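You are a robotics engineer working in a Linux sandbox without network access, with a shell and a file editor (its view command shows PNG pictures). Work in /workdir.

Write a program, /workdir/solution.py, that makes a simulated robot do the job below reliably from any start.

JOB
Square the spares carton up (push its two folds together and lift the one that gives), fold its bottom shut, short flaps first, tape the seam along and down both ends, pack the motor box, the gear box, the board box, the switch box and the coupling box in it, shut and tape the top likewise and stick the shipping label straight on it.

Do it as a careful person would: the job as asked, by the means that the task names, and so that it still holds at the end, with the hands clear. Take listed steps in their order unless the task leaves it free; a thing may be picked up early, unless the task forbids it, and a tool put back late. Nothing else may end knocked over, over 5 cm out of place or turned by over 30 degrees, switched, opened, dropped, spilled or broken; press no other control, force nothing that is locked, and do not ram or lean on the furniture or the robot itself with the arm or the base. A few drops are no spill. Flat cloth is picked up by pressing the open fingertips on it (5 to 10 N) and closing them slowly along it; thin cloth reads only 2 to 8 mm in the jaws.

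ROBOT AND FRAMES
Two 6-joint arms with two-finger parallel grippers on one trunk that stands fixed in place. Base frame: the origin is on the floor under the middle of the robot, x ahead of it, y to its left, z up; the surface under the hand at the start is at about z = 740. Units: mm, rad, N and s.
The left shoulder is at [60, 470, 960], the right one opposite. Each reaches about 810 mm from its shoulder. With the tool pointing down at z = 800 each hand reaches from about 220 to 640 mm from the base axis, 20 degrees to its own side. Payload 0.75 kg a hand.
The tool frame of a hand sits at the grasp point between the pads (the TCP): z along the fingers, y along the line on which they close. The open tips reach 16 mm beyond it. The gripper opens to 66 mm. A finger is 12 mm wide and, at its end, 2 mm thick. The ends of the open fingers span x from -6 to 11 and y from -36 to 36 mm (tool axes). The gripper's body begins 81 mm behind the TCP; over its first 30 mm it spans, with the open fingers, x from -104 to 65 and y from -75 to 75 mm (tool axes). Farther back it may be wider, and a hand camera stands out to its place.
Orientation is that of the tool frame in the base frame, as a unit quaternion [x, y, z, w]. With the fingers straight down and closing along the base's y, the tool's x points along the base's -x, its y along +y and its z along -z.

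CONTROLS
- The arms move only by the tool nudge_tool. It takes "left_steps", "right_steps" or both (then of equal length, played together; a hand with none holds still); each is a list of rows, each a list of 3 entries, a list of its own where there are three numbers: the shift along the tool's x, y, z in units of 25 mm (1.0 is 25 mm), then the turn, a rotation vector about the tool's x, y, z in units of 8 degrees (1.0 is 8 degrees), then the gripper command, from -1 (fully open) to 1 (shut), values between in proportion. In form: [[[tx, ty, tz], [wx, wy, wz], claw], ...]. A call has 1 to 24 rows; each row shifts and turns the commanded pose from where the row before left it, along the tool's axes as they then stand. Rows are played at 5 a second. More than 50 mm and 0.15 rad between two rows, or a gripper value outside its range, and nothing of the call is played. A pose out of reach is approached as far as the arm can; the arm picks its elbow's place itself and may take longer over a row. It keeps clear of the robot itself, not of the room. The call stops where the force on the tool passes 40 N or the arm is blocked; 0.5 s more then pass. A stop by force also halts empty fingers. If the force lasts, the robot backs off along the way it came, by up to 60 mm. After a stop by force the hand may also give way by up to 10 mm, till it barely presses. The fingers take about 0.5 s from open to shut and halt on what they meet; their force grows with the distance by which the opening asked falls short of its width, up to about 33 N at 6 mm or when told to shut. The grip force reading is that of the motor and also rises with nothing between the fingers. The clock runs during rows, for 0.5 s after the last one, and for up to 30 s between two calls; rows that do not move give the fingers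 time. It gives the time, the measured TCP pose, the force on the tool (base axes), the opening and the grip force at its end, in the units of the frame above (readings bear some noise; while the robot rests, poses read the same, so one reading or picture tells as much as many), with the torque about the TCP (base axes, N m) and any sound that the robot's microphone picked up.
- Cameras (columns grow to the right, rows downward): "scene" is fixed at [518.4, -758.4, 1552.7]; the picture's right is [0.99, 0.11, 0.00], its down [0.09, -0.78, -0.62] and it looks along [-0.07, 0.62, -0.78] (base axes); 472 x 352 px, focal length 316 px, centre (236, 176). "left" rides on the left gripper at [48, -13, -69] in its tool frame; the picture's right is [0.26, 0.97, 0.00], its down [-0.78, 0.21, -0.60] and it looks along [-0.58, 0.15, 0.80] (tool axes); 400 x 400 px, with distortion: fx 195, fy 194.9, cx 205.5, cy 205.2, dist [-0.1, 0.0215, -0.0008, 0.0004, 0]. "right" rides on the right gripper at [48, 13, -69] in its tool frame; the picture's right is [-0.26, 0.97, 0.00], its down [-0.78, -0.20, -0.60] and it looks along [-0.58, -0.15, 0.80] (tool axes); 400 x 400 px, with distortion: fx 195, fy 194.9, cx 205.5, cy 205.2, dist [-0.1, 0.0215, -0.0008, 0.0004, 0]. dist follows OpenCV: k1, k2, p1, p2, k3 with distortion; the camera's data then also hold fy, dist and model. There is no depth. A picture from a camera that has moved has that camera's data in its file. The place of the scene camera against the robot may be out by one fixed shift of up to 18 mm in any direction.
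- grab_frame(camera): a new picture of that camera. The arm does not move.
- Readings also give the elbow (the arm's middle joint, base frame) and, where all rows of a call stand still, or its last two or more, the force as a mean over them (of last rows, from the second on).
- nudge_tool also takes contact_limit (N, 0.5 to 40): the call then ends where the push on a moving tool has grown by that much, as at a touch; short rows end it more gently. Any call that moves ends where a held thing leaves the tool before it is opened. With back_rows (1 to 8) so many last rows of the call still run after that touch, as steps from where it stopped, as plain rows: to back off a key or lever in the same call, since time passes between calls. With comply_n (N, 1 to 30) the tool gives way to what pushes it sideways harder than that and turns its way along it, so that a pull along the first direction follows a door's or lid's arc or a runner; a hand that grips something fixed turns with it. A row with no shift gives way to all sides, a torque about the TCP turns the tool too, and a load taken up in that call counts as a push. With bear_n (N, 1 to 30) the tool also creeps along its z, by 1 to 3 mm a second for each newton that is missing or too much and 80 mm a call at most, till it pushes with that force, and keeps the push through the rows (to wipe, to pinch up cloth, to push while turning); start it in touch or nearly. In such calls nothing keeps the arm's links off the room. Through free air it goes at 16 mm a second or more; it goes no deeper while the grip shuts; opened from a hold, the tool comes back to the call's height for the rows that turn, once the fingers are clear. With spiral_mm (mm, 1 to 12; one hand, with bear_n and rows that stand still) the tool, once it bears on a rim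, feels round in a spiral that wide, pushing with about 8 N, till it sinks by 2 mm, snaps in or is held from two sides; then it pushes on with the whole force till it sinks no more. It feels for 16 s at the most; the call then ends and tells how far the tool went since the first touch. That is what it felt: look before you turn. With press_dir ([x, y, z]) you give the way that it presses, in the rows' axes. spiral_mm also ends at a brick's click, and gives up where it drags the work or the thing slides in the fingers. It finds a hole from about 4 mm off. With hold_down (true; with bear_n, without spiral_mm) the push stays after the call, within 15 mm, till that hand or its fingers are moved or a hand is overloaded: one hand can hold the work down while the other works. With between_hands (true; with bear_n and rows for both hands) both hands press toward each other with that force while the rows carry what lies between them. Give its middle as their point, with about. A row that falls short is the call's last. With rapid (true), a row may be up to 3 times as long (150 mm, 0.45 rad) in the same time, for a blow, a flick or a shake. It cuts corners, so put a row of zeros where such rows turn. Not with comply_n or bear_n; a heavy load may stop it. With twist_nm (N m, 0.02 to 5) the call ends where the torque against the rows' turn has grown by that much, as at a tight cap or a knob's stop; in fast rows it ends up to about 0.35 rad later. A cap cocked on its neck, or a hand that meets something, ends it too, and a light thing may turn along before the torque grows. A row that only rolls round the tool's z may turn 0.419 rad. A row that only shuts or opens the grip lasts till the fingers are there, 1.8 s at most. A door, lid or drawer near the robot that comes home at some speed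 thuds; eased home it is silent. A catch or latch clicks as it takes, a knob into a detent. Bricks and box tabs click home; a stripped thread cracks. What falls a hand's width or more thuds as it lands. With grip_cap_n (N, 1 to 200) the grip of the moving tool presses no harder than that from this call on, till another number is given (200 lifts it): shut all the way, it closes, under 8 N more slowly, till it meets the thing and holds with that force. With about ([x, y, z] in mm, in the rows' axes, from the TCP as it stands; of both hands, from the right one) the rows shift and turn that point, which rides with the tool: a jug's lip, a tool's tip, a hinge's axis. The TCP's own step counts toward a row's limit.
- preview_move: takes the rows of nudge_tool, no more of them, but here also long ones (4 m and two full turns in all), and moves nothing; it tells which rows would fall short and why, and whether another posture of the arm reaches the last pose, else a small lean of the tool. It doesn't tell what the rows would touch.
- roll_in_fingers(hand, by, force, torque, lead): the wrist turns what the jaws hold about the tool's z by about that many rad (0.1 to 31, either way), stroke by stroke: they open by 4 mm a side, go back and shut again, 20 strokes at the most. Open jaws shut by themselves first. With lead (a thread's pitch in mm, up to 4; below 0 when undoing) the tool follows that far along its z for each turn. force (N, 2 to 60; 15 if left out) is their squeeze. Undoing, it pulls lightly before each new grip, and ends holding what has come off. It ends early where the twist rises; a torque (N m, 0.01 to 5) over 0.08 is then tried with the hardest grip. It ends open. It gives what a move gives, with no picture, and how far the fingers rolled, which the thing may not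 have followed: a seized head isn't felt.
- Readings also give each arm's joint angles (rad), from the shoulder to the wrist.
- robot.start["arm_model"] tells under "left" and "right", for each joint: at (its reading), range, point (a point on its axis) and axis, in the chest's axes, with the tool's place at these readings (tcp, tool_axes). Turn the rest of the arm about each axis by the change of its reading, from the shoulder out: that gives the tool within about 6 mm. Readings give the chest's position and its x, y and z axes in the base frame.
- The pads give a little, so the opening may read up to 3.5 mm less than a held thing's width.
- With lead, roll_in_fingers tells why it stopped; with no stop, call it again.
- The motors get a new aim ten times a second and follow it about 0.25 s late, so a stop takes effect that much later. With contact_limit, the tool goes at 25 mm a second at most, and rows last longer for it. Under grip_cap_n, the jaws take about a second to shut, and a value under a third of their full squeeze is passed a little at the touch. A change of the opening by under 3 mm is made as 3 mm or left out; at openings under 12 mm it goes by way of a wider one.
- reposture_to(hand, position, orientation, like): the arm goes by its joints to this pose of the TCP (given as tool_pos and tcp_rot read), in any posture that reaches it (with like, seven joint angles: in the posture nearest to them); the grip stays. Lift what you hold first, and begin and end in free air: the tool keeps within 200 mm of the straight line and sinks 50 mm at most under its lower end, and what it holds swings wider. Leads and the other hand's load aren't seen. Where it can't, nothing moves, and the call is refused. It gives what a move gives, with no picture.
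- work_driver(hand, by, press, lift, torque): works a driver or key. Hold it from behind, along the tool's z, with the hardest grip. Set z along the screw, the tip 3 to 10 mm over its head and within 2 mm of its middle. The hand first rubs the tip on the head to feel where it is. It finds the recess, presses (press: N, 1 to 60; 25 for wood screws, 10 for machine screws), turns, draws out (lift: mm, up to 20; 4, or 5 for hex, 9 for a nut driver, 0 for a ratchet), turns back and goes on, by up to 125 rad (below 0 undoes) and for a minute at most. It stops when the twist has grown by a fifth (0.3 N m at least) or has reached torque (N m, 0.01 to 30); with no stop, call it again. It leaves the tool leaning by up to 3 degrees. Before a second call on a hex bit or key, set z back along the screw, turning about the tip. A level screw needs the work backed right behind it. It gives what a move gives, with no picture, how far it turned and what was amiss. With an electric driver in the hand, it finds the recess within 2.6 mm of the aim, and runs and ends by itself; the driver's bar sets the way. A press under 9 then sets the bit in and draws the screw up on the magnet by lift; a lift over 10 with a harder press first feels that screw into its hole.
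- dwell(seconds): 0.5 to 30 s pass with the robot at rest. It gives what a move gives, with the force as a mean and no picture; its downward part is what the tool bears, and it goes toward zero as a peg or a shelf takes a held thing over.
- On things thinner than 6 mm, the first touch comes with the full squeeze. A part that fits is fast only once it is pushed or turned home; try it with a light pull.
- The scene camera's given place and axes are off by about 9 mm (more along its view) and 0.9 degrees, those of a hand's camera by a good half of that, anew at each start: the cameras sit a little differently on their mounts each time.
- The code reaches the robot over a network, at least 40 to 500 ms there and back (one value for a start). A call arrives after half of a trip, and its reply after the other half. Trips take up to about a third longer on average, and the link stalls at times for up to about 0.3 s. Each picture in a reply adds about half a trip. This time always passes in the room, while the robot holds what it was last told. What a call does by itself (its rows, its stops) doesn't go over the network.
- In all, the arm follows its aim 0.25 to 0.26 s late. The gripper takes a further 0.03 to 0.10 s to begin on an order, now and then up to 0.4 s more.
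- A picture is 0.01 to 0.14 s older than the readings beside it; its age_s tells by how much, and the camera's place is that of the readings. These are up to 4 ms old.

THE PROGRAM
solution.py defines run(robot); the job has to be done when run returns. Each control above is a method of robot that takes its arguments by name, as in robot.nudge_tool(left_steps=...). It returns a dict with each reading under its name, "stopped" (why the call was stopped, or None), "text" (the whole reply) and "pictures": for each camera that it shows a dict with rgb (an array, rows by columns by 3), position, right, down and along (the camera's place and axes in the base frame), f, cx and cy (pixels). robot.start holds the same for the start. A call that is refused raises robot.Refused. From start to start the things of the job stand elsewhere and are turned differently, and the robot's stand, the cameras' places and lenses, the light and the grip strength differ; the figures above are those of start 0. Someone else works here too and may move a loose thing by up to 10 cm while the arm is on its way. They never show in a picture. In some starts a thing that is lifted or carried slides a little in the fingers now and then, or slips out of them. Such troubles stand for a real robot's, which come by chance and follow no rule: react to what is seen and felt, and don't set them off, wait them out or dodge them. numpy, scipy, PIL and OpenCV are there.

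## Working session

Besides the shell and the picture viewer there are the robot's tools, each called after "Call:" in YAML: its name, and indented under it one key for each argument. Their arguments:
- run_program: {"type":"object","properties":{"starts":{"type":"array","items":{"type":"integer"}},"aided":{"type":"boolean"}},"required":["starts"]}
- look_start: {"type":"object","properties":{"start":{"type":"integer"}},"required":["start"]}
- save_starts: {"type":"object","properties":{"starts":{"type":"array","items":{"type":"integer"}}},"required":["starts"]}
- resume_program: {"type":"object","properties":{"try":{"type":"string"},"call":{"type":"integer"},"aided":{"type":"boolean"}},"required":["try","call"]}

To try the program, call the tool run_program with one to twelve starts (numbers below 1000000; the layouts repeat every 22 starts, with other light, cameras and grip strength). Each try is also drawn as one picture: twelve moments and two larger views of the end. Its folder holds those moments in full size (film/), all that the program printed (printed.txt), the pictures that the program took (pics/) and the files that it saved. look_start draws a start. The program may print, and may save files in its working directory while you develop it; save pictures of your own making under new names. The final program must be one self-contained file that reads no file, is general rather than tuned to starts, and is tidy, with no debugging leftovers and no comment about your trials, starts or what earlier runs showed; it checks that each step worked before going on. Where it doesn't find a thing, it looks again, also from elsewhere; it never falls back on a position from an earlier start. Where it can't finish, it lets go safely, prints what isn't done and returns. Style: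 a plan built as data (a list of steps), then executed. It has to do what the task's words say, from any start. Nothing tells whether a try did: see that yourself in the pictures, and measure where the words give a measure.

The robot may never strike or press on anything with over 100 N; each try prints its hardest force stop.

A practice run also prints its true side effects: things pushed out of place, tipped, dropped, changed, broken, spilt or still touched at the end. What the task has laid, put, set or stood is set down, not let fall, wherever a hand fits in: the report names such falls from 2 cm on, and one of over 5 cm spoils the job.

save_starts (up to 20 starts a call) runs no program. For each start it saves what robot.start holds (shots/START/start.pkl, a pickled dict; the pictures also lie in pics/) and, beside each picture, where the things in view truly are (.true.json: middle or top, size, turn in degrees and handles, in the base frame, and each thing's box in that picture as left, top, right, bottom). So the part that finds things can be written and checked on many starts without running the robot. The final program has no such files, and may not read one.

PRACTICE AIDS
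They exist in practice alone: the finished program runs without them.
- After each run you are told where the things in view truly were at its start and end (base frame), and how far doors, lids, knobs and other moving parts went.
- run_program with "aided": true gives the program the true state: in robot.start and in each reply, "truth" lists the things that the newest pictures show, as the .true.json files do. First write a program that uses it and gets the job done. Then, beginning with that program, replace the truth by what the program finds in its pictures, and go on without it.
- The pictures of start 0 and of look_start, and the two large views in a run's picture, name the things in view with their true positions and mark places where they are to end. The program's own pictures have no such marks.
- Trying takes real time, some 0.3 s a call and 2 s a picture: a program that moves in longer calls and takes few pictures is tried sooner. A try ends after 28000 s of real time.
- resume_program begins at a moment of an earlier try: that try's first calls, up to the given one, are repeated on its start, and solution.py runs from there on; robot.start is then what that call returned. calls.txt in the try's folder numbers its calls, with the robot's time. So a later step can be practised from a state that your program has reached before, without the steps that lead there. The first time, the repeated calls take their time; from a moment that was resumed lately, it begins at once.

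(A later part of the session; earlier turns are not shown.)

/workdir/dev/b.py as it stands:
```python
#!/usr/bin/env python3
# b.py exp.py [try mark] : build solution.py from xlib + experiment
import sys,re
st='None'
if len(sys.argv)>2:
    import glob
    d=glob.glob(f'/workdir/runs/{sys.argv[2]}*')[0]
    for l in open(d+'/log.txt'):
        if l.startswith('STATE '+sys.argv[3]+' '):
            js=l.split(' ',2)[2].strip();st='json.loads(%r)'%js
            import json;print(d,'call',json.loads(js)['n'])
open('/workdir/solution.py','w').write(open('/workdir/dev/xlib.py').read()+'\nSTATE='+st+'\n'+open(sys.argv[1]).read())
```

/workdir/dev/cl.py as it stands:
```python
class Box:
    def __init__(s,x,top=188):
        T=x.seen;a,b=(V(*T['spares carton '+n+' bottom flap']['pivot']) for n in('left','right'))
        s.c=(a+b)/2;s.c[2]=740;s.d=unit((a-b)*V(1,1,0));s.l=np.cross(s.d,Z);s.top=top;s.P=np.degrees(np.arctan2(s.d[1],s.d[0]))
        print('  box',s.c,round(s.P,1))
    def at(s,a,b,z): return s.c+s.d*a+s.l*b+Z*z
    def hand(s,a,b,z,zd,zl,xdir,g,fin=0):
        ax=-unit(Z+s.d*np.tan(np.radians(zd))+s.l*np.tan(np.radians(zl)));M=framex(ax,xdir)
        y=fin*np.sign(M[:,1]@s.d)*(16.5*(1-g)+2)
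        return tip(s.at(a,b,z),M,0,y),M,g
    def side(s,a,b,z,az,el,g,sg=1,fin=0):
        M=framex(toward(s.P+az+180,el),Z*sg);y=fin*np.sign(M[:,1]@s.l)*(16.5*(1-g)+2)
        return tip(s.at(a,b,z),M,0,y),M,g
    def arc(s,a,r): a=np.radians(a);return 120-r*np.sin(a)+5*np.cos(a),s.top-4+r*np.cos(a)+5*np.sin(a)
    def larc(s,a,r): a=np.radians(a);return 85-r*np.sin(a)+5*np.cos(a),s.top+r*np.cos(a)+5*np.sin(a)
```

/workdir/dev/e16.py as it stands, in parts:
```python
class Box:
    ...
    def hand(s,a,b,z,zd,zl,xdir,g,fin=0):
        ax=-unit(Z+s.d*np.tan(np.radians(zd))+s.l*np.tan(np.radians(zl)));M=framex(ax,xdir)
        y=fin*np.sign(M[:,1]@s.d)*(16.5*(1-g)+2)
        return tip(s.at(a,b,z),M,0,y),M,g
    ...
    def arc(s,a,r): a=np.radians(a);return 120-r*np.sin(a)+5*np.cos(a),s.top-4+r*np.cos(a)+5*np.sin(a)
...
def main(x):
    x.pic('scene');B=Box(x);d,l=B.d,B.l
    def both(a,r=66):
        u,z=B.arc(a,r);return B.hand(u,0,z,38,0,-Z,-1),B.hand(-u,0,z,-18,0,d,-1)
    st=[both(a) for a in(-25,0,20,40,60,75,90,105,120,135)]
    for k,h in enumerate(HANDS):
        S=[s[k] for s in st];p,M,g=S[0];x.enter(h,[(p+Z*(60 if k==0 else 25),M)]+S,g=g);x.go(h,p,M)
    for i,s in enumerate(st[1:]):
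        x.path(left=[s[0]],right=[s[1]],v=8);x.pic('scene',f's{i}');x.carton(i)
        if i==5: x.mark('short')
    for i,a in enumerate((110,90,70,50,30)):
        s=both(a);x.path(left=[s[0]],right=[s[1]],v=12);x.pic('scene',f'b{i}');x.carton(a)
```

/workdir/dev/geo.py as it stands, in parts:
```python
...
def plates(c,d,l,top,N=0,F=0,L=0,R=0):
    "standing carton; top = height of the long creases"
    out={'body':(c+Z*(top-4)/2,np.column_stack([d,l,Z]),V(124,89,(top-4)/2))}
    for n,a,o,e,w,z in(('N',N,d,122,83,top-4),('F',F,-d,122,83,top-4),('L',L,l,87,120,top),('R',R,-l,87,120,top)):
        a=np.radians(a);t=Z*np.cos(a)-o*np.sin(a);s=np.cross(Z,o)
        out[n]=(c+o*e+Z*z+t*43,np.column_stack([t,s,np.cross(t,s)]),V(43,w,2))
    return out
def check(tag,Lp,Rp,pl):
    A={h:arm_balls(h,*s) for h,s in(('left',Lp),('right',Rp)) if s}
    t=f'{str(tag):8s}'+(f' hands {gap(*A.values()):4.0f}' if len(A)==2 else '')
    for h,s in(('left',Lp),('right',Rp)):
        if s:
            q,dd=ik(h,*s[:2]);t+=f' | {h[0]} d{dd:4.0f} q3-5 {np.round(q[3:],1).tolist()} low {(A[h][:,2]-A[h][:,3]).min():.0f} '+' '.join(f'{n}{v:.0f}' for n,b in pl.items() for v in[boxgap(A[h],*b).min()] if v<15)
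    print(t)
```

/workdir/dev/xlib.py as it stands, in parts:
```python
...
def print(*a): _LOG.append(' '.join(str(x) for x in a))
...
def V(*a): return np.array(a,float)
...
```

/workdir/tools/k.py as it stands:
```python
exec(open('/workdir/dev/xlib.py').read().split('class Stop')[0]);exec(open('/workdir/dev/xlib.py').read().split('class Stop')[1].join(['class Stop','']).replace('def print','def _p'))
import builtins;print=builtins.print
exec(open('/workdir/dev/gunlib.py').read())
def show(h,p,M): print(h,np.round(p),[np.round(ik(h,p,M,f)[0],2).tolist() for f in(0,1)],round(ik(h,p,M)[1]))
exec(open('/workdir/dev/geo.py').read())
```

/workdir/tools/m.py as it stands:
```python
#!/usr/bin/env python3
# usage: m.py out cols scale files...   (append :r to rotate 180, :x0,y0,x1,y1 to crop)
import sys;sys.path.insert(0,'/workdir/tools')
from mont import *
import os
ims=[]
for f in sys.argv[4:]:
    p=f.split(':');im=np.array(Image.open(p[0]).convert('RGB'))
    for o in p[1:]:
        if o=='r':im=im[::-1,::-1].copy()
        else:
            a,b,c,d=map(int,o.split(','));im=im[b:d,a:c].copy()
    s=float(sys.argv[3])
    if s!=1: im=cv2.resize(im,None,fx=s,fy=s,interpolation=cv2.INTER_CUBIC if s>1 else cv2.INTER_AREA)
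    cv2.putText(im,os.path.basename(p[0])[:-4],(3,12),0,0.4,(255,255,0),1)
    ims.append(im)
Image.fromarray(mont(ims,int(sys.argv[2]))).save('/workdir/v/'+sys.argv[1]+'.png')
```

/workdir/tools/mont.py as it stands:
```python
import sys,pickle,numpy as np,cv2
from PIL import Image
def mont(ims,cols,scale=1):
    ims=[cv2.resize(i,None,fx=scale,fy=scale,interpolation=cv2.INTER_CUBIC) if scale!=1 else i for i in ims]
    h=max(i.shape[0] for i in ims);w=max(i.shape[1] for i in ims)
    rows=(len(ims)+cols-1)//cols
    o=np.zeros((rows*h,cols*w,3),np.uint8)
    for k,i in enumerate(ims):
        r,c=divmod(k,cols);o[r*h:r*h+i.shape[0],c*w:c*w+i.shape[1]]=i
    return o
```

Call:
resume_program:
  try: "040_start1"
  call: 43
  aided: true

```text
start 1: the program ran to its end; ended at 63 s after 3 calls; force stops 0; side effects: none; picture: runs/041_start1/film.png
truly, at the start (base frame, mm): motor box middle [375.0, 85.0, 763.0], turned -87.0 degrees; spares carton inside top [445.0, -125.0, 828.0], turned -90.0 degrees; gear box middle [424.0, 287.0, 756.0], turned 179.0 degrees; board box middle [484.0, 161.0, 751.0], turned 162.0 degrees; switch box middle [553.0, 245.0, 753.0], turned -156.0 degrees; coupling box middle [508.0, 78.0, 755.0], turned 30.0 degrees; shipping label middle [645.0, 175.0, 815.0], turned -90.0 degrees; spares carton left bottom flap middle [400.0, -90.0, 749.0], turned to 0.0 degrees (shut 90.0, open 0.0); spares carton front bottom flap middle [396.0, -125.0, 742.0], turned to 0.0 degrees (shut 90.0, open 0.0); spares carton left wall middle [490.0, -90.0, 749.0], turned to 2.0 degrees (shut 90.0, open 0.0); spares carton back bottom flap middle [396.0, -295.0, 752.0], turned to 0.0 degrees (shut 90.0, open 0.0);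 spares carton right bottom flap middle [400.0, -330.0, 745.0], turned to -0.0 degrees (shut 90.0, open 0.0); spares carton back wall middle [490.0, -295.0, 752.0], turned to 178.0 degrees (shut 90.0, open 0.0); spares carton left top flap middle [580.0, -90.0, 749.0], turned to 0.0 degrees (shut 90.0, open 0.0); spares carton front top flap middle [584.0, -125.0, 742.0], turned to 0.0 degrees (shut 90.0, open 0.0); spares carton right wall middle [490.0, -330.0, 745.0], turned to 2.0 degrees (shut 90.0, open 0.0)
truly, at the end (base frame, mm): spares carton middle [384.0, -164.0, 876.0], turned -55.0 degrees; shipping label middle [645.0, 175.0, 815.0], turned -90.0 degrees; spares carton left bottom flap middle [392.0, -27.0, 966.0], turned to 0.3 degrees (shut 90.0, open 0.0); spares carton left wall middle [392.0, -26.0, 876.0], turned to 80.1 degrees (shut 90.0, open 0.0); spares carton front bottom flap middle [384.0, -163.0, 970.0], turned to 0.5 degrees (shut 90.0, open 0.0); spares carton back bottom flap middle [540.0, -89.0, 970.0], turned to 0.2 degrees (shut 90.0, open 0.0); spares carton back wall middle [540.0, -89.0, 876.0], turned to 99.9 degrees (shut 90.0, open 0.0); spares carton right bottom flap middle [532.0, -226.0, 966.0], turned to 0.0 degrees (shut 90.0, open 0.0); spares carton front top flap middle [384.0, -163.0, 783.0], turned to 1.5 degrees (shut 90.0, open 0.0); spares carton right wall middle [532.0, -226.0, 876.0], turned to 80.1 degrees (shut 90.0, open 0.0); spares carton back top flap middle [540.0, -89.0, 783.0], turned to 0.2 degrees (shut 90.0, open 0.0); red tape gun middle [524.0, -546.0, 769.0], turned 10.0 degrees; spares carton right top flap middle [532.0, -226.0, 787.0], turned to -0.0 degrees (shut 90.0, open 0.0); label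 feeder middle [671.0, 175.0, 777.0], turned -90.0 degrees
truly, parts that move: spares carton left bottom flap turns from 90 (shut) to 0 (open) degrees: 0 at the start, 0 to 1.3 on the way, 0.3 at the end; spares carton front bottom flap turns from 90 (shut) to 0 (open) degrees: 0 at the start, 0 to 0.5 on the way, 0.5 at the end; spares carton left wall turns from 90 (shut) to 0 (open) degrees: 2 at the start, 2 to 80.1 on the way, 80.1 at the end; spares carton back bottom flap turns from 90 (shut) to 0 (open) degrees: 0 at the start, -1.9 to 0.2 on the way, 0.2 at the end; spares carton right bottom flap turns from 90 (shut) to 0 (open) degrees: -0 at the start, -0 to -0 on the way, 0 at the end; spares carton back wall turns from 90 (shut) to 0 (open) degrees: 178 at the start, 76.5 to 178 on the way, 99.9 at the end; spares carton left top flap turns from 90 (shut) to 0 (open) degrees: 0 at the start, 0 to 0 on the way, 0 at the end; spares carton front top flap turns from 90 (shut) to 0 (open) degrees: 0 at the start, 0 to 1.9 on the way, 1.5 at the end
```

```bash
cd /workdir; dev/p 041 200; cd runs/041*; python3 ../../tools/m.py a 4 1.6 $(for i in s0 s2 s4 s5 s6 s7 s8 b4; do echo $i.png:110,30,330,230; done)
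```

```text
/workdir/runs/041_start1
  box [ 462. -126.  740.] 125.0
#45 l at [ 368.7    6.8 1050.3] e [-0.2 -0.1 -4. ] r [0.4 0.3 0. ] F [  9.2 -10.9   2.8] g 66.0 
#46 l at [369.6   8.1 988.4] e [ 0.7  1.2 -5.9] r [0.8 0.2 0.3] F [ 1.9 -2.   3.3] g 66.0 
  posture margins -0.15 [-0.15, -0.24]
stoppedTraceback (most recent call last):
  File "/workdir/runs/041_start1/../../tools/m.py", line 8, in <module>
    p=f.split(':');im=np.array(Image.open(p[0]).convert('RGB'))
                               ~~~~~~~~~~^^^^^^
    fp = builtins.open(filename, "rb")
FileNotFoundError: [Errno 2] No such file or directory: 's0.png'
```

```bash
cd /workdir; cat > /tmp/t.py <<'E'
exec(open('tools/k.py').read());exec(open('dev/cl.py').read())
class B_(Box):
    def __init__(s,c,P,top=188):
        s.c=V(*c,740);s.P=P;P=np.radians(P);s.d=V(np.cos(P),np.sin(P),0);s.l=np.cross(s.d,Z);s.top=top
B=B_((462,-126),125);d,l=B.d,B.l
for lean,ll in((-10,0),(-10,-5),(-15,-8)):
  print('lean',lean)
  for a in(-25,0,20,60,90,135):
    u,z=B.arc(a,66)
    check(a,B.hand(u,0,z,38,0,-Z,-1),B.hand(-u,0,z,lean,ll,d,-1),plates(B.c,d,l,188,a,a))
E
python3 /tmp/t.py; sed -i 's/B.hand(-u,0,z,-18,0,d,-1)/B.hand(-u,0,z,-10,-5,d,-1)/; s/(60 if k==0 else 25)/(60 if k==0 else 10)/' dev/e16.py; python3 dev/b.py dev/e16.py 040 stood
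```

```text
lean -10
-25      hands  247 | l d 474 q3-5 [0.0, 0.6, -0.0] low 978 N-6 | r d 593 q3-5 [0.2, 1.8, 1.4] low 959 F-5
0        hands  193 | l d 503 q3-5 [0.0, 0.7, -0.0] low 975 N-3 | r d 590 q3-5 [0.2, 1.8, 1.4] low 961 F-3
20       hands  149 | l d 523 q3-5 [0.0, 0.8, -0.0] low 972 N-1 | r d 585 q3-5 [0.2, 1.8, 1.4] low 962 F-4
60       hands   80 | l d 548 q3-5 [0.0, 0.8, -0.0] low 957 N2 | r d 571 q3-5 [0.2, 1.6, 1.5] low 961 F0
90       hands   60 | l d 550 q3-5 [0.0, 0.7, -0.0] low 925 body1 N-1 L7 R7 | r d 558 q3-5 [0.2, 1.5, 1.5] low 929 body5 F3 L14 R14
135      hands   88 | l d 524 q3-5 [0.0, 0.6, -0.0] low 877 body-47 N-10 L9 R9 | r d 546 q3-5 [0.2, 1.4, 1.4] low 881 body-43 F-0 L7 R7
lean -10
-25      hands  247 | l d 474 q3-5 [0.0, 0.6, -0.0] low 978 N-6 | r d 576 q3-5 [0.2, 1.6, 1.3] low 965 F-5
0        hands  193 | l d 503 q3-5 [0.0, 0.7, -0.0] low 975 N-3 | r d 573 q3-5 [0.2, 1.6, 1.4] low 966 F-4
20       hands  148 | l d 523 q3-5 [0.0, 0.8, -0.0] low 972 N-1 | r d 569 q3-5 [0.2, 1.6, 1.4] low 967 F-5
60       hands   79 | l d 548 q3-5 [0.0, 0.8, -0.0] low 957 N2 | r d 553 q3-5 [0.2, 1.5, 1.5] low 958 F-3
90       hands   58 | l d 550 q3-5 [0.0, 0.7, -0.0] low 925 body1 N-1 L7 R7 | r d 541 q3-5 [0.2, 1.4, 1.5] low 926 body2 F-0 R4
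135      hands   87 | l d 524 q3-5 [0.0, 0.6, -0.0] low 877 body-47 N-10 L9 R9 | r d 528 q3-5 [0.2, 1.2, 1.4] low 878 body-46 F-2 R-2
lean -15
-25      hands  255 | l d 474 q3-5 [0.0, 0.6, -0.0] low 978 N-6 | r d 569 q3-5 [0.3, 1.6, 1.3] low 966 F-7
0        hands  201 | l d 503 q3-5 [0.0, 0.7, -0.0] low 975 N-3 | r d 566 q3-5 [0.3, 1.6, 1.3] low 968 F-6
20       hands  156 | l d 523 q3-5 [0.0, 0.8, -0.0] low 972 N-1 | r d 560 q3-5 [0.3, 1.5, 1.3] low 969 F-4
60       hands   85 | l d 548 q3-5 [0.0, 0.8, -0.0] low 957 N2 | r d 544 q3-5 [0.3, 1.4, 1.4] low 956 F-4
90       hands   65 | l d 550 q3-5 [0.0, 0.7, -0.0] low 925 body1 N-1 L7 R7 | r d 531 q3-5 [0.3, 1.3, 1.4] low 923 body-1 F-3 R-4
135      hands   94 | l d 524 q3-5 [0.0, 0.6, -0.0] low 877 body-47 N-10 L9 R9 | r d 519 q3-5 [0.3, 1.2, 1.3] low 875 body-49 F-4 R-7
/workdir/runs/040_start1 call 43
```

Call:
resume_program:
  try: "040_start1"
  call: 43
  aided: true

```text
start 1: the program ran to its end; ended at 86 s after 33 calls; force stops 0; side effects: sc carton back bottom is still touched; sc carton left bottom is still touched; picture: runs/042_start1/film.png
truly, at the start (base frame, mm): motor box middle [375.0, 85.0, 763.0], turned -87.0 degrees; spares carton inside top [445.0, -125.0, 828.0], turned -90.0 degrees; gear box middle [424.0, 287.0, 756.0], turned 179.0 degrees; board box middle [484.0, 161.0, 751.0], turned 162.0 degrees; switch box middle [553.0, 245.0, 753.0], turned -156.0 degrees; coupling box middle [508.0, 78.0, 755.0], turned 30.0 degrees; shipping label middle [645.0, 175.0, 815.0], turned -90.0 degrees; spares carton left bottom flap middle [400.0, -90.0, 749.0], turned to 0.0 degrees (shut 90.0, open 0.0); spares carton front bottom flap middle [396.0, -125.0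, 742.0], turned to 0.0 degrees (shut 90.0, open 0.0); spares carton left wall middle [490.0, -90.0, 749.0], turned to 2.0 degrees (shut 90.0, open 0.0); spares carton back bottom flap middle [396.0, -295.0, 752.0], turned to 0.0 degrees (shut 90.0, open 0.0); spares carton right bottom flap middle [400.0, -330.0, 745.0], turned to -0.0 degrees (shut 90.0, open 0.0); spares carton back wall middle [490.0, -295.0, 752.0], turned to 178.0 degrees (shut 90.0, open 0.0); spares carton left top flap middle [580.0, -90.0, 749.0], turned to 0.0 degrees (shut 90.0, open 0.0); spares carton front top flap middle [584.0, -125.0, 742.0], turned to 0.0 degrees (shut 90.0, open 0.0); spares carton right wall middle [490.0, -330.0, 745.0], turned to 2.0 degrees (shut 90.0, open 0.0)
truly, at the end (base frame, mm): spares carton middle [342.0, -164.0, 874.0], turned -20.0 degrees; motor box middle [375.0, 85.0, 763.0], turned -87.0 degrees; spares carton inside top [367.0, -95.0, 939.0], turned -20.0 degrees; spares carton right bottom flap middle [513.0, -171.0, 979.0], turned to 8.7 degrees (shut 90.0, open 0.0); spares carton back bottom flap middle [473.0, -80.0, 1002.0], turned to -6.9 degrees (shut 90.0, open 0.0); spares carton right wall middle [525.0, -156.0, 892.0], turned to 56.1 degrees (shut 90.0, open 0.0); spares carton back wall middle [479.0, -64.0, 910.0], turned to 123.9 degrees (shut 90.0, open 0.0); spares carton left bottom flap middle [298.0, -103.0, 975.0], turned to 19.8 degrees (shut 90.0, open 0.0); spares carton left wall middle [297.0, -71.0, 892.0], turned to 56.1 degrees (shut 90.0, open 0.0); spares carton front bottom flap middle [327.0, -206.0, 952.0], turned to -34.2 degrees (shut 90.0, open 0.0); spares carton back top flap middle [487.0, -41.0,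 819.0], turned to -1.0 degrees (shut 90.0, open 0.0); spares carton right top flap middle [533.0, -136.0, 804.0], turned to -1.2 degrees (shut 90.0, open 0.0); spares carton left top flap middle [305.0, -50.0, 805.0], turned to 0.0 degrees (shut 90.0, open 0.0); spares carton front top flap middle [349.0, -145.0, 782.0], turned to -5.0 degrees (shut 90.0, open 0.0); red tape gun middle [524.0, -546.0, 769.0], turned 10.0 degrees; label feeder middle [671.0, 175.0, 777.0], turned -90.0 degrees
truly, parts that move: spares carton left bottom flap turns from 90 (shut) to 0 (open) degrees: 0 at the start, 0 to 38 on the way, 19.8 at the end; spares carton front bottom flap turns from 90 (shut) to 0 (open) degrees: 0 at the start, -66.5 to 0.5 on the way, -34.2 at the end; spares carton left wall turns from 90 (shut) to 0 (open) degrees: 2 at the start, 2 to 80.3 on the way, 56.1 at the end; spares carton back bottom flap turns from 90 (shut) to 0 (open) degrees: 0 at the start, -17.6 to 0.2 on the way, -6.9 at the end; spares carton right bottom flap turns from 90 (shut) to 0 (open) degrees: -0 at the start, -0 to 21.8 on the way, 8.7 at the end; spares carton back wall turns from 90 (shut) to 0 (open) degrees: 178 at the start, 99.7 to 178 on the way, 123.9 at the end; spares carton left top flap turns from 90 (shut) to 0 (open) degrees: 0 at the start, 0 to 0 on the way, 0 at the end; spares carton front top flap turns from 90 (shut) to 0 (open) degrees: 0 at the start, -20.9 to 1.5 on the way, -5 at the end
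```

```bash
cd /workdir; dev/p 042 200; cd runs/042*; python3 ../../tools/m.py a 4 1.6 $(for i in s0 s2 s4 s5 s6 s7 s8 b4; do echo $i.png:110,30,330,230; done)
```

```text
/workdir/runs/042_start1
  box [ 462. -126.  740.] 125.0
#45 l at [ 368.7    6.8 1050.3] e [-0.2 -0.1 -4. ] r [0.4 0.3 0. ] F [  9.2 -10.9   2.8] g 66.0 
#46 l at [369.6   8.1 988.4] e [ 0.7  1.2 -5.9] r [0.8 0.2 0.3] F [ 1.9 -2.   3.3] g 66.0 
#47 r at [ 549.4 -250.2 1008.7] e [-0.5  3.7  1.3] r [0.  0.  0.4] F [-16.   -6.8  -4.7] g 65.7 
#48 r at [ 549.2 -249.5  993.7] e [-0.7  4.4 -3.7] r [0.1 0.5 0.4] F [17.   6.1  2.5] g 65.7 
#49 l at [382.8 -16.1 996.4] e [-1.9 -0.6 -6.2] r [ 0.7  0.6 -0.4] F [-8.1 11.5 -3.4] g 66.0 
#49 r at [ 536.7 -233.7 1003. ] e [ 2.6 -2.3 -2.7] r [-0.1  0.5 -0.3] F [11.5  3.5 -0.3] g 65.7 
  carton 0  [390.0, -166.0, 876.0] yaw -50.0 tilt 90; back wall 100; left B 2; left wall 80; right B 2; right wall 80
#51 l at [395.4 -34.2 994.5] e [-2.4  0.1 -5.8] r [ 0.8  0.8 -0.4] F [-10.3  13.8  -3. ] g 65.9 
#51 r at [ 528.4 -221.5 1003.4] e [ 7.3 -8.8 -0. ] r [-0.4  0.1 -1.1] F [19.4  5.3  3.3] g 65.6 
  carton 1  [388.0, -178.0, 876.0] yaw -31.0 tilt 90; back wall 115; left B 8; left wall 65; right B 8; right wall 65
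#53 l at [406.  -51.4 991. ] e [-3.6 -0.2  0.6] r [ 0.5  0.6 -0.6] F [-12.4  17.7   1. ] g 65.6 
#53 r at [ 527.2 -222.  1000.8] e [ 18.  -26.3   7.3] r [-0.6 -1.2 -3.2] F [19.1  0.2  6. ] g 65.3 
  carton 2  [387.0, -177.0, 876.0] yaw -29.0 tilt 90; back B -6; back wall 125; front B -6; left B 13; left wall 55; right B 13; right wall 55
#55 l at [409.2 -68.9 974.8] e [-9.7 -4.5  0.9] r [ 0.6  0.4 -1.3] F [-13.8  19.6   1.5] g 65.2 
#55 r at [ 524.4 -215.9  990.2] e [ 24.5 -33.3  13.2] r [-0.7 -2.2 -4.5] F [16.7 -2.2  8.8] g 64.8 
  carton 3  [386.0, -175.0, 876.0] yaw -24.0 tilt 90; back B -13; back wall 136; front B -14; left B 19; left wall 44; right B 19; right wall 44
#57 l at [409.9 -77.2 966.8] e [-13.4  -6.4   8.3] r [-0.3  0.4 -1.5] F [-16.1  21.3   6.5] g 65.3 
#57 r at [ 524.  -213.9  982.1] e [ 28.6 -37.7  20.5] r [-0.2 -3.1 -4.9] F [14.  -5.  13.3] g 64.7 
  carton 4  [387.0, -173.0, 876.0] yaw -22.0 tilt 90; back B -15; back wall 140; front B -19; front T -3; left B 24; left wall 40; right B 20; right wall 40
#59 l at [414.5 -83.  962.8] e [-10.8  -9.4  21.2] r [-1.9 -0.6 -1.1] F [-9.8 10.1 16.2] g 65.8 
#59 r at [ 526.7 -215.3  968.4] e [ 33.2 -42.   23.7] r [-0.2 -3.9 -5.6] F [10.2 -9.3 21.2] g 64.2 
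  carton 5  [389.0, -168.0, 876.0] yaw -22.0 tilt 90; back B -17; back wall 144; front B -29; front T -7; left B 32; left wall 36; right B 22; right wall 36
#61 l at [416.3 -84.5 958.7] e [ -8.5 -11.6  34.4] r [-2.8 -1.1 -1.2] F [-7.8  6.2 25.9] g 65.5 
#61 r at [ 529.2 -215.9  957. ] e [ 35.2 -41.8  29.6] r [ 0.1 -4.2 -5.5] F [ 8.3 -9.6 26. ] g 64.3 
  carton 6  [391.0, -163.0, 875.0] yaw -21.0 tilt 89; back B -18; back wall 146; front B -42; front T -12; left B 36; left wall 34; right B 22; right wall 34
#63 l at [416.6 -83.  956.9] e [ -5.2 -14.5  49. ] r [-5.  -2.2 -0.9] F [-0.7 -2.5 24. ] g 64.2 
#63 r at [ 533.7 -221.5  932.7] e [ 36.6 -43.   21.6] r [-0.1 -3.6 -4.5] F [16.6 -8.  20.2] g 64.5 
  carton 7  [392.0, -159.0, 874.0] yaw -21.0 tilt 89; back B -11; back T 5; back wall 146; front B -65; front T -16; left B 38; left wall 34; right B 13; right T -2; right wall 34
#65 l at [418.5 -74.7 952.9] e [  2.1 -13.9  59.4] r [-5.9 -2.8  0. ] F [ 1.5 -1.6 23. ] g 66.0 
#65 r at [ 535.4 -216.6  929.7] e [ 32.9 -30.4  33.2] r [ 1.4 -4.3 -4.2] F [ 9.9 -7.  28.7] g 64.3 
  carton 8  [394.0, -153.0, 872.0] yaw -21.0 tilt 88; back B -9; back T 10; back wall 146; front B -66; front T -21; left B 37; left wall 34; right B 12; right T -6; right wall 34
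#67 l at [416.2 -84.8 954.4] e [ -7.9 -12.9  35.7] r [-3.5 -1.3 -1. ] F [-16.8  20.7  18.5] g 66.0 
#67 r at [ 532.3 -223.5  934.7] e [ 37.6 -48.3  12.8] r [-0.6 -3.2 -5.4] F [  8.7 -12.8  -3. ] g 63.2 
  carton 110  [391.0, -162.0, 875.0] yaw -20.0 tilt 89; back B -10; back wall 149; front B -63; front T -12; left B 36; left wall 31; right B 13; right wall 31
#69 l at [414.4 -79.5 958.7] e [-11.   -5.8  17.1] r [-1.  -0.1 -1.3] F [-9.6 12.3  0.7] g 66.0 
#69 r at [ 505.8 -185.2  950.5] e [ 12.4 -11.9   5.8] r [ 0.  -1.1 -1.5] F [ 4.  -1.7 -4.8] g 64.9 
  carton 90  [349.0, -165.0, 876.0] yaw -5.0 tilt 90; back B -7; back wall 154; front B -41; front T -4; left B 21; left wall 26; right B 9; right wall 26
#71 l at [421.2 -68.6 959.6] e [-0.9  0.5 -4.3] r [ 0.5  0.5 -0.5] F [ 1.6 -3.  -5.4] g 66.0 
#71 r at [ 499.2 -178.6  969.8] e [ 2.5 -0.7  2.8] r [-0.  -0.2 -0. ] F [ 2.2  0.7 -4.1] g 65.7 
  carton 70  [346.0, -166.0, 876.0] yaw -6.0 tilt 88; back B -7; back wall 147; front B -34; front T -5; left B 22; left wall 33; right B 9; right wall 33
#73 l at [414.3 -57.  975.9] e [-0.4  1.4 -7. ] r [ 0.7  0.4 -0.4] F [  9.9 -14.4   0.8] g 66.0 
#73 r at [ 505.6 -189.3  992.4] e [ 1.5 -0.7  6.4] r [ 0.1 -0.5  0.3] F [-8.7 -4.4 -3.7] g 65.7 
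  carton 50  [345.0, -166.0, 876.0] yaw -13.0 tilt 81; back B -6; back wall 135; front B -34; front T -5; left B 20; left wall 45; right B 9; right wall 45
#75 l at [403.2 -41.5 991.1] e [-0.8  1.6 -5.1] r [ 0.8  0.3 -0.5] F [ 10.7 -15.7   1. ] g 66.0 
#75 r at [ 515.7 -204.5  999.6] e [ 0.9 -0.6  0.3] r [-0.3  0.1  0.3] F [-12.7  -7.3  -4.4] g 65.7 
  carton 30  [342.0, -164.0, 874.0] yaw -20.0 tilt 76; back B -7; back wall 124; front B -34; front T -5; left B 20; left wall 56; right B 9; right wall 56
```

View /workdir/v/a.png

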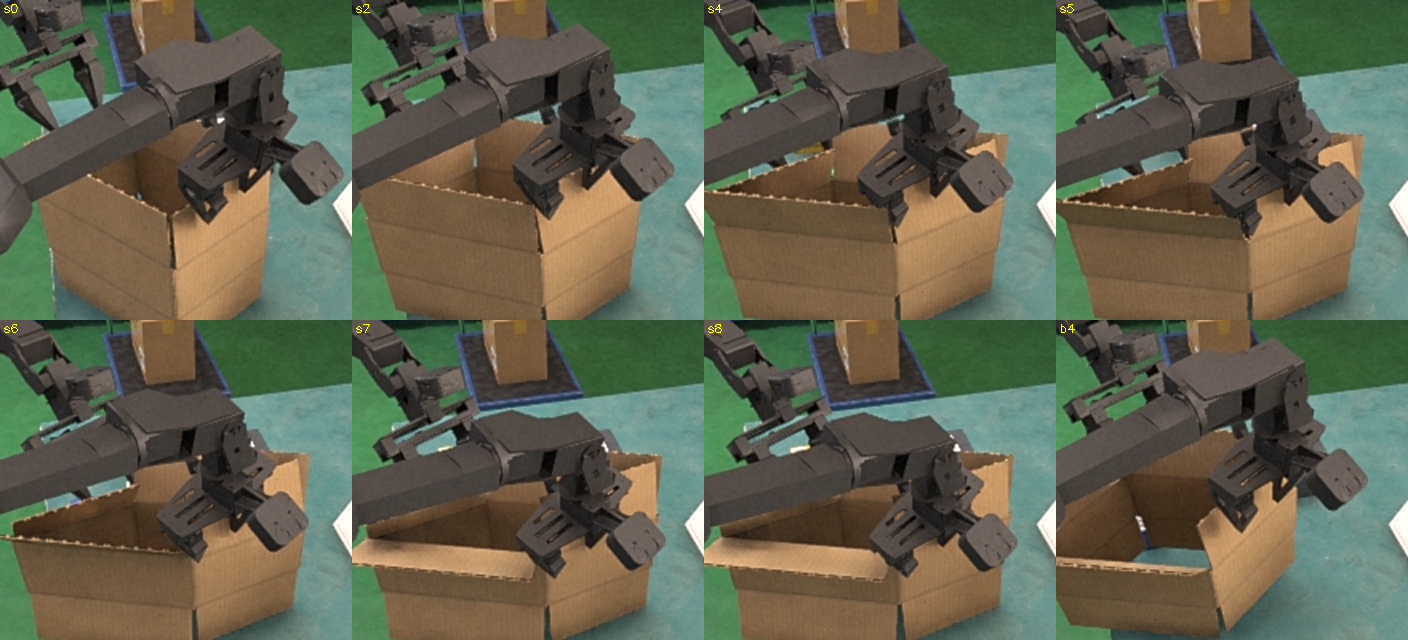

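```bash
cd /workdir
for i in 023 024 025 026 027; do echo == $i; sed -n '/^STATE/,$p' runs/${i}_start1/solution.py | tail -n +2 | cut -c1-220; done; grep -h carton runs/02[4-6]*/log.txt | grep -v STATE | cut -c1-200
```

```text
== 023
def main(x):
    c=V(493,-121,740);u=V(0,-1,0);v=V(1,0,0)
    ML=frame(toward(-90,40),-u);MR=x.cmd['right'][1];lo=lambda p,M:tip(p,M,2)
    def arc(a,lead): t=np.radians(a);return lo(c+u*(120+170*np.cos(t)-lead+5)+Z*(170*np.sin(t)-5)-v*10,MR)
    L=lambda k:(tip(c-u*(121-k)-Z-v*k*1.2,ML),ML)
    x.path(right=[(arc(25,25),MR),(arc(35,15),MR),(arc(50,8),MR)],left=[L(10),L(5),L(3)],v=8);x.pic('scene','s50');x.carton(50)
    x.path(right=[(arc(60,5),MR),(arc(70,3),MR),(arc(80,3),MR),(arc(90,3),MR)],v=8);x.pic('scene','s90');x.carton(90)
    x.mark('90')
    x.rel('right',[0,-40,0],v=8);x.pic('scene','s90r');x.carton('rel')
    x.path(right=[(arc(90,3),MR),(arc(100,3),MR)],v=8);x.pic('scene','s100');x.carton(100)
    x.rel('right',[0,-60,0],v=8);x.pic('scene','s100r');x.carton('rel')
    x.r.dwell(seconds=10);x.n+=1;x.pic('scene');x.carton('rel')
    x.mark('sq')
== 024
def main(x):
    c=V(500,-133,740);u=V(0,-1,0);v=V(1,0,0)
    MR=x.cmd['right'][1];lo=lambda p,M:tip(p,M,2)
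    def arc(a,lead=0): t=np.radians(a);return lo(c+u*(120+170*np.cos(t)-lead+8)+Z*(170*np.sin(t)-8)-v*5,MR)
    x.path(right=[(arc(a,-15),MR) for a in(70,55,45)],v=12);x.pic('scene','s0');x.carton('rel')
    x.r.dwell(seconds=10);x.n+=1;x.pic('scene');x.carton('rel')
    x.mark('free')
    x.go('left',None,frame(toward(-90,33),-u))
    for top in(110,125):
        x.path(right=[(arc(a),MR) for a in range(50,top+1,15)],v=12);x.pic('scene',f's{top}');x.carton(top)
        x.path(right=[(arc(a,-15),MR) for a in range(top-15,49,-15)],v=12);x.pic('scene',f's{top}r');x.carton('rel')
    x.mark('sq')
== 025
def main(x):
    c=V(507,-155,740);u=V(0,-1,0);v=V(1,0,0)
    MR=x.cmd['right'][1];lo=lambda p,M:tip(p,M,2)
    def arc(a,lead=0): t=np.radians(a);return lo(c+u*(120+170*np.cos(t)-lead+8)+Z*(170*np.sin(t)-8)-v*5,MR)
    for a in(40,30,20):
        x.path(right=[(arc(a,-15),MR)],v=12);x.pic('scene');x.carton(a)
    x.rel('right',[0,-20,100]);x.pic('scene');x.carton('rel')
    x.r.dwell(seconds=10);x.n+=1;x.pic('scene');x.carton('rel')
== 026
def main(x):
    x.rel('left',[0,30,60]);x.pic('scene');x.carton('left away')
    t=x.fresh.get('spares carton left bottom flap') or x.seen['spares carton left bottom flap'];print(t)
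    H=V(450,-13,830)
    def pose(a,r=62):
        t=np.radians(a);p=H+V(-np.cos(t),-np.sin(t),0)*r+V(-np.sin(t),np.cos(t),0)*4
        M=framex(toward(-80+min(a,110)*.5,12),-Z);return tip(p,M,2),M
    x.go('left',*pose(-35));x.pic('scene','s0');x.carton()
    for top in(45,90,120):
        x.path(left=[pose(a) for a in range(0,top+1,15)],v=12);x.pic('scene',f's{top}');x.carton(top)
        x.path(left=[pose(a) for a in range(top-15,-16,-15)],v=12);x.pic('scene',f's{top}r');x.carton('rel')
    x.mark('sq')
== 027
def main(x):
    x.rel('left',[0,40,70]);x.pic('scene');x.carton('left away')
    H=V(444,3,830)
    def pose(a,r=62):
        t=np.radians(a);p=H+V(-np.cos(t),-np.sin(t),0)*r+V(-np.sin(t),np.cos(t),0)*4
        M=framex(toward(-80+min(a,110)*.5,8),-Z);return tip(p,M,2),M
    x.enter('left',[(pose(-35)[0]+V(0,30,50),pose(-35)[1])]+[pose(a) for a in range(-35,121,15)]);x.go('left',*pose(-35));x.pic('scene','s0');x.carton()
    for top in(45,90,120):
        x.path(left=[pose(a) for a in range(0,top+1,15)],v=12);x.pic('scene',f's{top}');x.carton(top)
        x.path(left=[pose(a) for a in range(top-15,-16,-15)],v=12);x.pic('scene',f's{top}r');x.carton('rel')
    x.mark('sq')
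  carton rel  [501.0, -135.0, 742.0] yaw -91.0 tilt 0; back wall 142; left wall 38; right wall 38
  carton rel  [501.0, -135.0, 742.0] yaw -91.0 tilt 0; back wall 142; left wall 38; right wall 38
  carton 110  [504.0, -134.0, 743.0] yaw -89.0 tilt 1; back wall 71; left wall 109; right wall 109
  carton rel  [504.0, -134.0, 742.0] yaw -90.0 tilt 0; back wall 137; left wall 43; right wall 43
  carton 125  [509.0, -172.0, 755.0] yaw -88.0 tilt 6; back wall 45; left wall 135; right wall 135
  carton rel  [507.0, -155.0, 742.0] yaw -90.0 tilt 0; back wall 132; left wall 48; right wall 48
  carton 40  [508.0, -147.0, 742.0] yaw -90.0 tilt 0; back wall 141; left wall 39; right wall 39
  carton 30  [508.0, -147.0, 742.0] yaw -90.0 tilt 0; back wall 141; left wall 39; right wall 39
  carton 20  [508.0, -147.0, 742.0] yaw -90.0 tilt 0; back wall 141; left wall 39; right wall 39
  carton rel  [508.0, -147.0, 742.0] yaw -90.0 tilt 0; back wall 141; left wall 39; right wall 39
  carton rel  [508.0, -147.0, 742.0] yaw -90.0 tilt 0; back wall 141; left wall 39; right wall 39
  carton left away  [494.0, -122.0, 742.0] yaw -88.0 tilt 0; back wall 87; left wall 93; right wall 93
{'name': 'spares carton left bottom flap', 'centre': [401.0, 1.0, 828.0], 'handles': [[366.0, 2.0, 856.0]], 'moves': 'turns', 'axis': [0.0, 0.05, 1.0], 'pivot': [444.0, 3.0, 828.0], 'now': 0.0, 'shut_
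  carton   [494.0, -122.0, 742.0] yaw -88.0 tilt 0; back wall 87; left wall 93; right wall 93
```

```bash
cd /workdir; sed -n '/^def main/,$p' runs/039_start1/solution.py | cut -c1-220; dev/p 039 170; for i in 027; do dev/p $i 170 | grep carton; done
```

```text
def main(x):
    x.grip('left',-1,quiet=True);x.rel('left',-x.cmd['left'][1][:,2]*70);x.pic('scene');B=Box(x);d,l=B.d,B.l
    def both(a,tr,r=66):
        u,z=B.arc(a,r);return B.hand(u,-10,z,50,0,-l,1),B.hand(-u,5,z,0,tr,-l,-1,1)
    st=[both(-25,-30),both(0,-30),both(20,-28),both(40,-22),both(60,-12),both(75,-6),both(90,-4)]
    for k,h in enumerate(HANDS):
        S=[s[k] for s in st];p,M,g=S[0];x.enter(h,[(p+Z*80,M)]+S,g=g);x.go(h,p,M)
    for i,s in enumerate(st[1:]):
        x.path(left=[s[0]],right=[s[1]],v=8);x.pic('scene',f's{i}');x.carton(i)
    x.mark('short')
/workdir/runs/039_start1
#46 l at [ 430.8   23.2 1042.3] e [ 0.5  1.5 -3.2] r [0.6 0.4 0.1] F [ 10.  -10.6   1.7] g 66.0 
  box [450.5 -99.  740. ] 140.8
#48 l at [ 315.8   -2.  1067.4] e [-0.7  0.8 -4.6] r [ 0.7  0.3 -0.2] F [ 4.7 -8.6  0.7] g 0.0 
#49 l at [315.8  -1.2 987.8] e [-0.8  1.5 -4.2] r [0.5 0.6 0.2] F [ 2.5 -1.5  3.7] g 0.0 
#50 r at [ 593.8 -217.7 1073.4] e [-0.1  2.  -2.2] r [-0.2  0.4  0.6] F [-15.   -5.3  -6. ] g 66.0 
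#51 r at [ 594.1 -218.8  992.5] e [ 0.2  0.9 -3. ] r [-0.1  0.6  0.2] F [11.3  4.9  1.4] g 66.0 
#52 l at [336.7 -20.1 994.6] e [-1.1 -0.1 -5.7] r [0.6 0.5 0. ] F [-4.6 11.1 -2.2] g 0.0 
#52 r at [ 576.5 -205.8 1001.8] e [ 3.9 -3.4 -2. ] r [-0.4  0.4 -0.1] F [16.5  4.7  0.8] g 65.9 
  carton 0  [386.0, -156.0, 876.0] yaw -39.0 tilt 90; back wall 100; front T 2; left B 2; left wall 80; right B 3; right wall 80
#54 l at [353.3 -33.6 993.1] e [-2.2  0.9 -4.9] r [ 0.8  0.6 -0.2] F [-7.6 14.4 -1.9] g 0.0 
#54 r at [ 565.  -202.1 1001. ] e [  9.8 -14.6  -0.8] r [-0.5 -0.  -1.5] F [14.8  2.2  0.7] g 65.5 
  carton 1  [376.0, -169.0, 876.0] yaw -32.0 tilt 89; back B -2; back wall 109; front T 2; left B 9; left wall 71; right B 12; right wall 71
#56 l at [366.1 -50.  983.7] e [-5.4 -2.4 -4.4] r [ 0.6  0.6 -0.6] F [-8.3 13.   1.4] g 0.0 
#56 r at [ 553.5 -187.3  999.2] e [ 13.4 -14.    6.6] r [ 0.2 -1.1 -1.9] F [-6.5 -8.8 -1. ] g 65.3 
  carton 2  [350.0, -189.0, 876.0] yaw -15.0 tilt 90; back B -8; back wall 129; front B -5; front T 2; left B 10; left wall 51; right B 14; right wall 51
#58 l at [370.8 -65.3 974.6] e [-13.3  -7.6   2.9] r [-0.2  0.1 -1.6] F [-9.9 12.9  3.7] g 0.0 
#58 r at [ 537.7 -169.   980.6] e [ 8.3 -7.9  3.7] r [ 0.2 -0.6 -0.9] F [-10.6  -9.7  -1.4] g 65.7 
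  carton 3  [328.0, -136.0, 877.0] yaw -10.0 tilt 90; back B -12; back wall 157; front B -5; left B 6; left wall 23; right B 13; right wall 23
#60 l at [376.1 -76.4 974.1] e [-14.  -13.7  17.9] r [-2.  -1.1 -2. ] F [-10.7  11.4   8.6] g 0.0 
#60 r at [ 534.1 -164.4  970.3] e [ 9.7 -9.5  8.5] r [ 0.5 -1.  -1.1] F [-11.1 -10.9   2.9] g 65.6 
  carton 4  [331.0, -120.0, 876.0] yaw -8.0 tilt 90; back B -12; back T -4; back wall 167; front B -6; left B 6; left wall 13; right B 13; right wall 13
#62 l at [377.3 -82.3 971.4] e [-15.5 -17.4  32.2] r [-3.5 -1.8 -2.5] F [-8.9  6.8 17.8] g 0.0 
#62 r at [ 532.5 -162.7  949.8] e [ 10.6 -10.5   4.8] r [-0.1 -0.7 -1.1] F [-6.5 -8.1  2.6] g 65.7 
  carton 5  [332.0, -109.0, 876.0] yaw -7.0 tilt 92; back B -12; back T -12; back wall 174; front B -6; left B 7; left wall 6; right B 11; right wall 6
  carton left away  [496.0, -123.0, 742.0] yaw -89.0 tilt 0; back wall 87; left wall 93; right wall 93
  carton   [496.0, -123.0, 742.0] yaw -89.0 tilt 0; back wall 87; left wall 93; right wall 93
  carton 45  [496.0, -123.0, 742.0] yaw -89.0 tilt 0; back wall 87; left B 42; left wall 93; right wall 93
  carton rel  [496.0, -123.0, 742.0] yaw -89.0 tilt 0; back wall 87; left B 18; left wall 93; right wall 93
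  carton 90  [506.0, -125.0, 742.0] yaw -93.0 tilt 0; back wall 87; left B 72; left wall 93; right wall 93
  carton rel  [506.0, -124.0, 742.0] yaw -93.0 tilt 0; back wall 87; left B 35; left wall 93; right wall 93
  carton 120  [536.0, -124.0, 742.0] yaw -107.0 tilt 0; back wall 89; left B 36; left wall 91; right wall 91
  carton rel  [536.0, -124.0, 742.0] yaw -107.0 tilt 0; back wall 89; left B 36; left wall 91; right wall 91
```

```bash
cd /workdir; dev/p 027 170; dev/p 036 170; sed -n '/^def main/,$p' runs/036_start1/solution.py | cut -c1-220
```

```text
/workdir/runs/027_start1
#22 l at [488.1  50.3 817.3] e [-1.3  1.  -2. ] r [ 0.6  0.3 -0.3] F [11.6 -6.9 -5.6] g 0.0 
  carton left away  [496.0, -123.0, 742.0] yaw -89.0 tilt 0; back wall 87; left wall 93; right wall 93
  posture margins -1.01 [-1.01, 0.26]
#24 l at [397.2  85.6 876.7] e [-0.3 -1.7 -7.5] r [ 0.6  0.1 -0.1] F [ 8.6 -5.2 -7.6] g 0.0 
#25 l at [394.5  57.9 831.2] e [-3.   0.6 -3. ] r [ 0.6  0.2 -0.2] F [-5.9  4.5  5.8] g 0.0 
  carton   [496.0, -123.0, 742.0] yaw -89.0 tilt 0; back wall 87; left wall 93; right wall 93
#27 l at [390.6 -21.6 830.1] e [ 1.7  3.3 -4.1] r [0.7 0.2 0.1] F [-5.9 11.8  7.1] g 0.0 
  carton 45  [496.0, -123.0, 742.0] yaw -89.0 tilt 0; back wall 87; left B 42; left wall 93; right wall 93
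#29 l at [384.   38.1 832. ] e [-0.5 -0.4 -2.2] r [0.5 0.2 0.1] F [-6.5  4.8  5.6] g 0.0 
  carton rel  [496.0, -123.0, 742.0] yaw -89.0 tilt 0; back wall 87; left B 18; left wall 93; right wall 93
#31 l at [424.1 -49.6 826.8] e [-3.1  0.5 -7.4] r [ 0.8  0.5 -0.2] F [-6.1 12.4  6.6] g 0.0 
  carton 90  [506.0, -125.0, 742.0] yaw -93.0 tilt 0; back wall 87; left B 72; left wall 93; right wall 93
#33 l at [382.   35.5 832.3] e [-2.5 -2.9 -1.9] r [ 0.4  0.1 -0.1] F [-6.9  3.1  7. ] g 0.0 
  carton rel  [506.0, -124.0, 742.0] yaw -93.0 tilt 0; back wall 87; left B 35; left wall 93; right wall 93
#35 l at [457.9 -45.1 828.9] e [ 0.5  1.1 -5.3] r [ 0.4  0.5 -0.1] F [-4.6 10.6  6. ] g 0.0 
  carton 120  [536.0, -124.0, 742.0] yaw -107.0 tilt 0; back wall 89; left B 36; left wall 91; right wall 91
#37 l at [383.2  36.8 832.5] e [-1.3 -1.7 -1.7] r [ 0.3  0.3 -0. ] F [-8.2  4.2  7. ] g 0.0 
  carton rel  [536.0, -124.0, 742.0] yaw -107.0 tilt 0; back wall 89; left B 36; left wall 91; right wall 91
/workdir/runs/036_start1
  posture margins 0.04 [0.04, -0.05]
#49 r at [ 256.5  -52.9 1082.9] e [ 1.4 -3.3 -1. ] r [-0.4 -0.3  0.1] F [-2.2 -5.7 -2. ] g 0.0 
#50 r at [ 255.4  -49.1 1004. ] e [0.3 0.4 0.1] r [ 0.2  0.1 -0. ] F [-1.1  1.   7.7] g 0.0 
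  carton 0  [364.0, -125.0, 877.0] yaw -20.0 tilt 90; back wall 126; front T 3; left B 2; left wall 54; right wall 54
#52 r at [ 314.9  -71.9 1008.6] e [-13.7   9.7   4.8] r [1.  0.4 1.6] F [-10.4  -4.3   3.7] g 0.0 
  carton 1  [386.0, -147.0, 876.0] yaw -20.0 tilt 90; back wall 116; front B -6; front T 4; left B 16; left wall 64; right wall 64
#54 r at [ 333.2  -82.6 1007.3] e [-16.3  11.9   3.4] r [0.7 0.6 1.8] F [-13.3  -4.7   1.7] g 0.0 
  carton 2  [403.0, -163.0, 876.0] yaw -20.0 tilt 90; back wall 108; front B -4; front T 4; left B 19; left wall 72; right wall 72
#56 r at [ 349.4  -85.1 1006. ] e [-30.3  24.4   8.3] r [1.6 0.7 3.9] F [-18.5  -3.2   8.3] g 0.0 
  carton 3  [423.0, -169.0, 876.0] yaw -19.0 tilt 90; back B -2; back T 4; back wall 103; front B -2; front T 2; left B 19; left wall 77; right wall 77
#58 r at [ 365.3  -85.9 1003.3] e [-38.   33.4  27. ] r [4.1 0.6 3.9] F [-26.7 -10.1  19.3] g 0.0 
  carton 4  [444.0, -174.0, 876.0] yaw -19.0 tilt 90; back B -4; back T 7; back wall 98; left B 18; left wall 82; right wall 82
#60 r at [ 365.3  -79.9 1002.1] e [-48.8  41.7  58.2] r [ 8.1 -1.   4.5] F [5.2 8.5 3.3] g 0.0 stopped in row 3 (right hand): the force on the tool passed its limit at 40
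   >> stops so far: 1, the hardest at 40 N
   >> stopped in row 3 (right hand): the force on the tool passed its limit at 40 N (the readings are from after the stop); the commanded pose is now the measured one
  carton 5  [446.0, -168.0, 878.0] yaw -17.0 tilt 91; back T 7; back wall 100; left B 20; left wall 80; right wall 80
#62 r at [372.9 -81.  993. ] e [-21.4  31.9  60.7] r [ 8.  -2.8  2. ] F [2.1 4.4 3.6] g 0.0 stopped in row 14 (right hand): the force on the tool passed its limit at 40 N
   >> stops so far: 2, the hardest at 40 N
   >> stopped in row 14 (right hand): the force on the tool passed its limit at 40 N (the readings are from after the stop) (hand on the other arm); the commanded pose is
  carton 105  [460.0, -170.0, 876.0] yaw -15.0 tilt 90; back B -2; back T 8; back wall 97; front T -2; left B 19; left wall 83; right wall 83
#64 r at [374.8 -80.7 991.5] e [-16.2  31.   70.6] r [ 8.6 -3.7  1.9] F [-1.3 -0.9  2.1] g 0.0 stopped in row 14 (right hand): the force on the tool passed its limit at 4
   >> stops so far: 3, the hardest at 40 N
   >> stopped in row 14 (right hand): the force on the tool passed its limit at 40 N (the readings are from after the stop) (hand on the other arm); the commanded pose is
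  carton 120  [461.0, -171.0, 876.0] yaw -15.0 tilt 90; back B -3; back T 8; back wall 96; front T -2; left B 20; left wall 84; right wall 84
#66 r at [ 411.1 -123.4 1065.7] e [ 1.3 -1.9 10. ] r [ 0.8 -1.1  0.6] F [ 0.1  0.8 -4.1] g 0.0 
   >> stops so far: 3, the hardest at 40 N
  carton rel  [394.0, -127.0, 880.0] yaw -15.0 tilt 92; back T 4; back wall 124; front B -2; left B 6; left wall 56; right wall 56
def main(x):
    h='right';c,d,l=cframe(x);x.mem['c']=c.tolist()
    def at(a,b,z,tilt,g=1):
        t=np.radians(tilt);M=framex(l*np.sin(t)-Z*np.cos(t),l);return tip(c+d*a+l*b+Z*z,M),M,g
    def arc(a,r,b,tilt): a=np.radians(a);return at(122-r*np.sin(a)+4*np.cos(a),b,184+r*np.cos(a)+4*np.sin(a),tilt)
    st=[at(230,-10,330,30),at(230,-10,250,30),at(150,-15,250,30),arc(0,66,-20,30),arc(30,66,-25,25),arc(60,66,-30,10),arc(90,66,-30,5)]
    x.enter(h,st,g=1)
    for i,s in enumerate(st[1:]):
        x.go(h,*s,v=12);x.pic('scene',f's{i}');x.carton(i)
    x.mark('n90')
    for a in(105,120):
        x.go(h,*arc(a,45,-30,0),v=6);x.pic('scene',f'a{a}');x.carton(a)
    x.go(h,*at(60,-30,300,10));x.pic('scene','r');x.carton('rel');x.mark('n')
```

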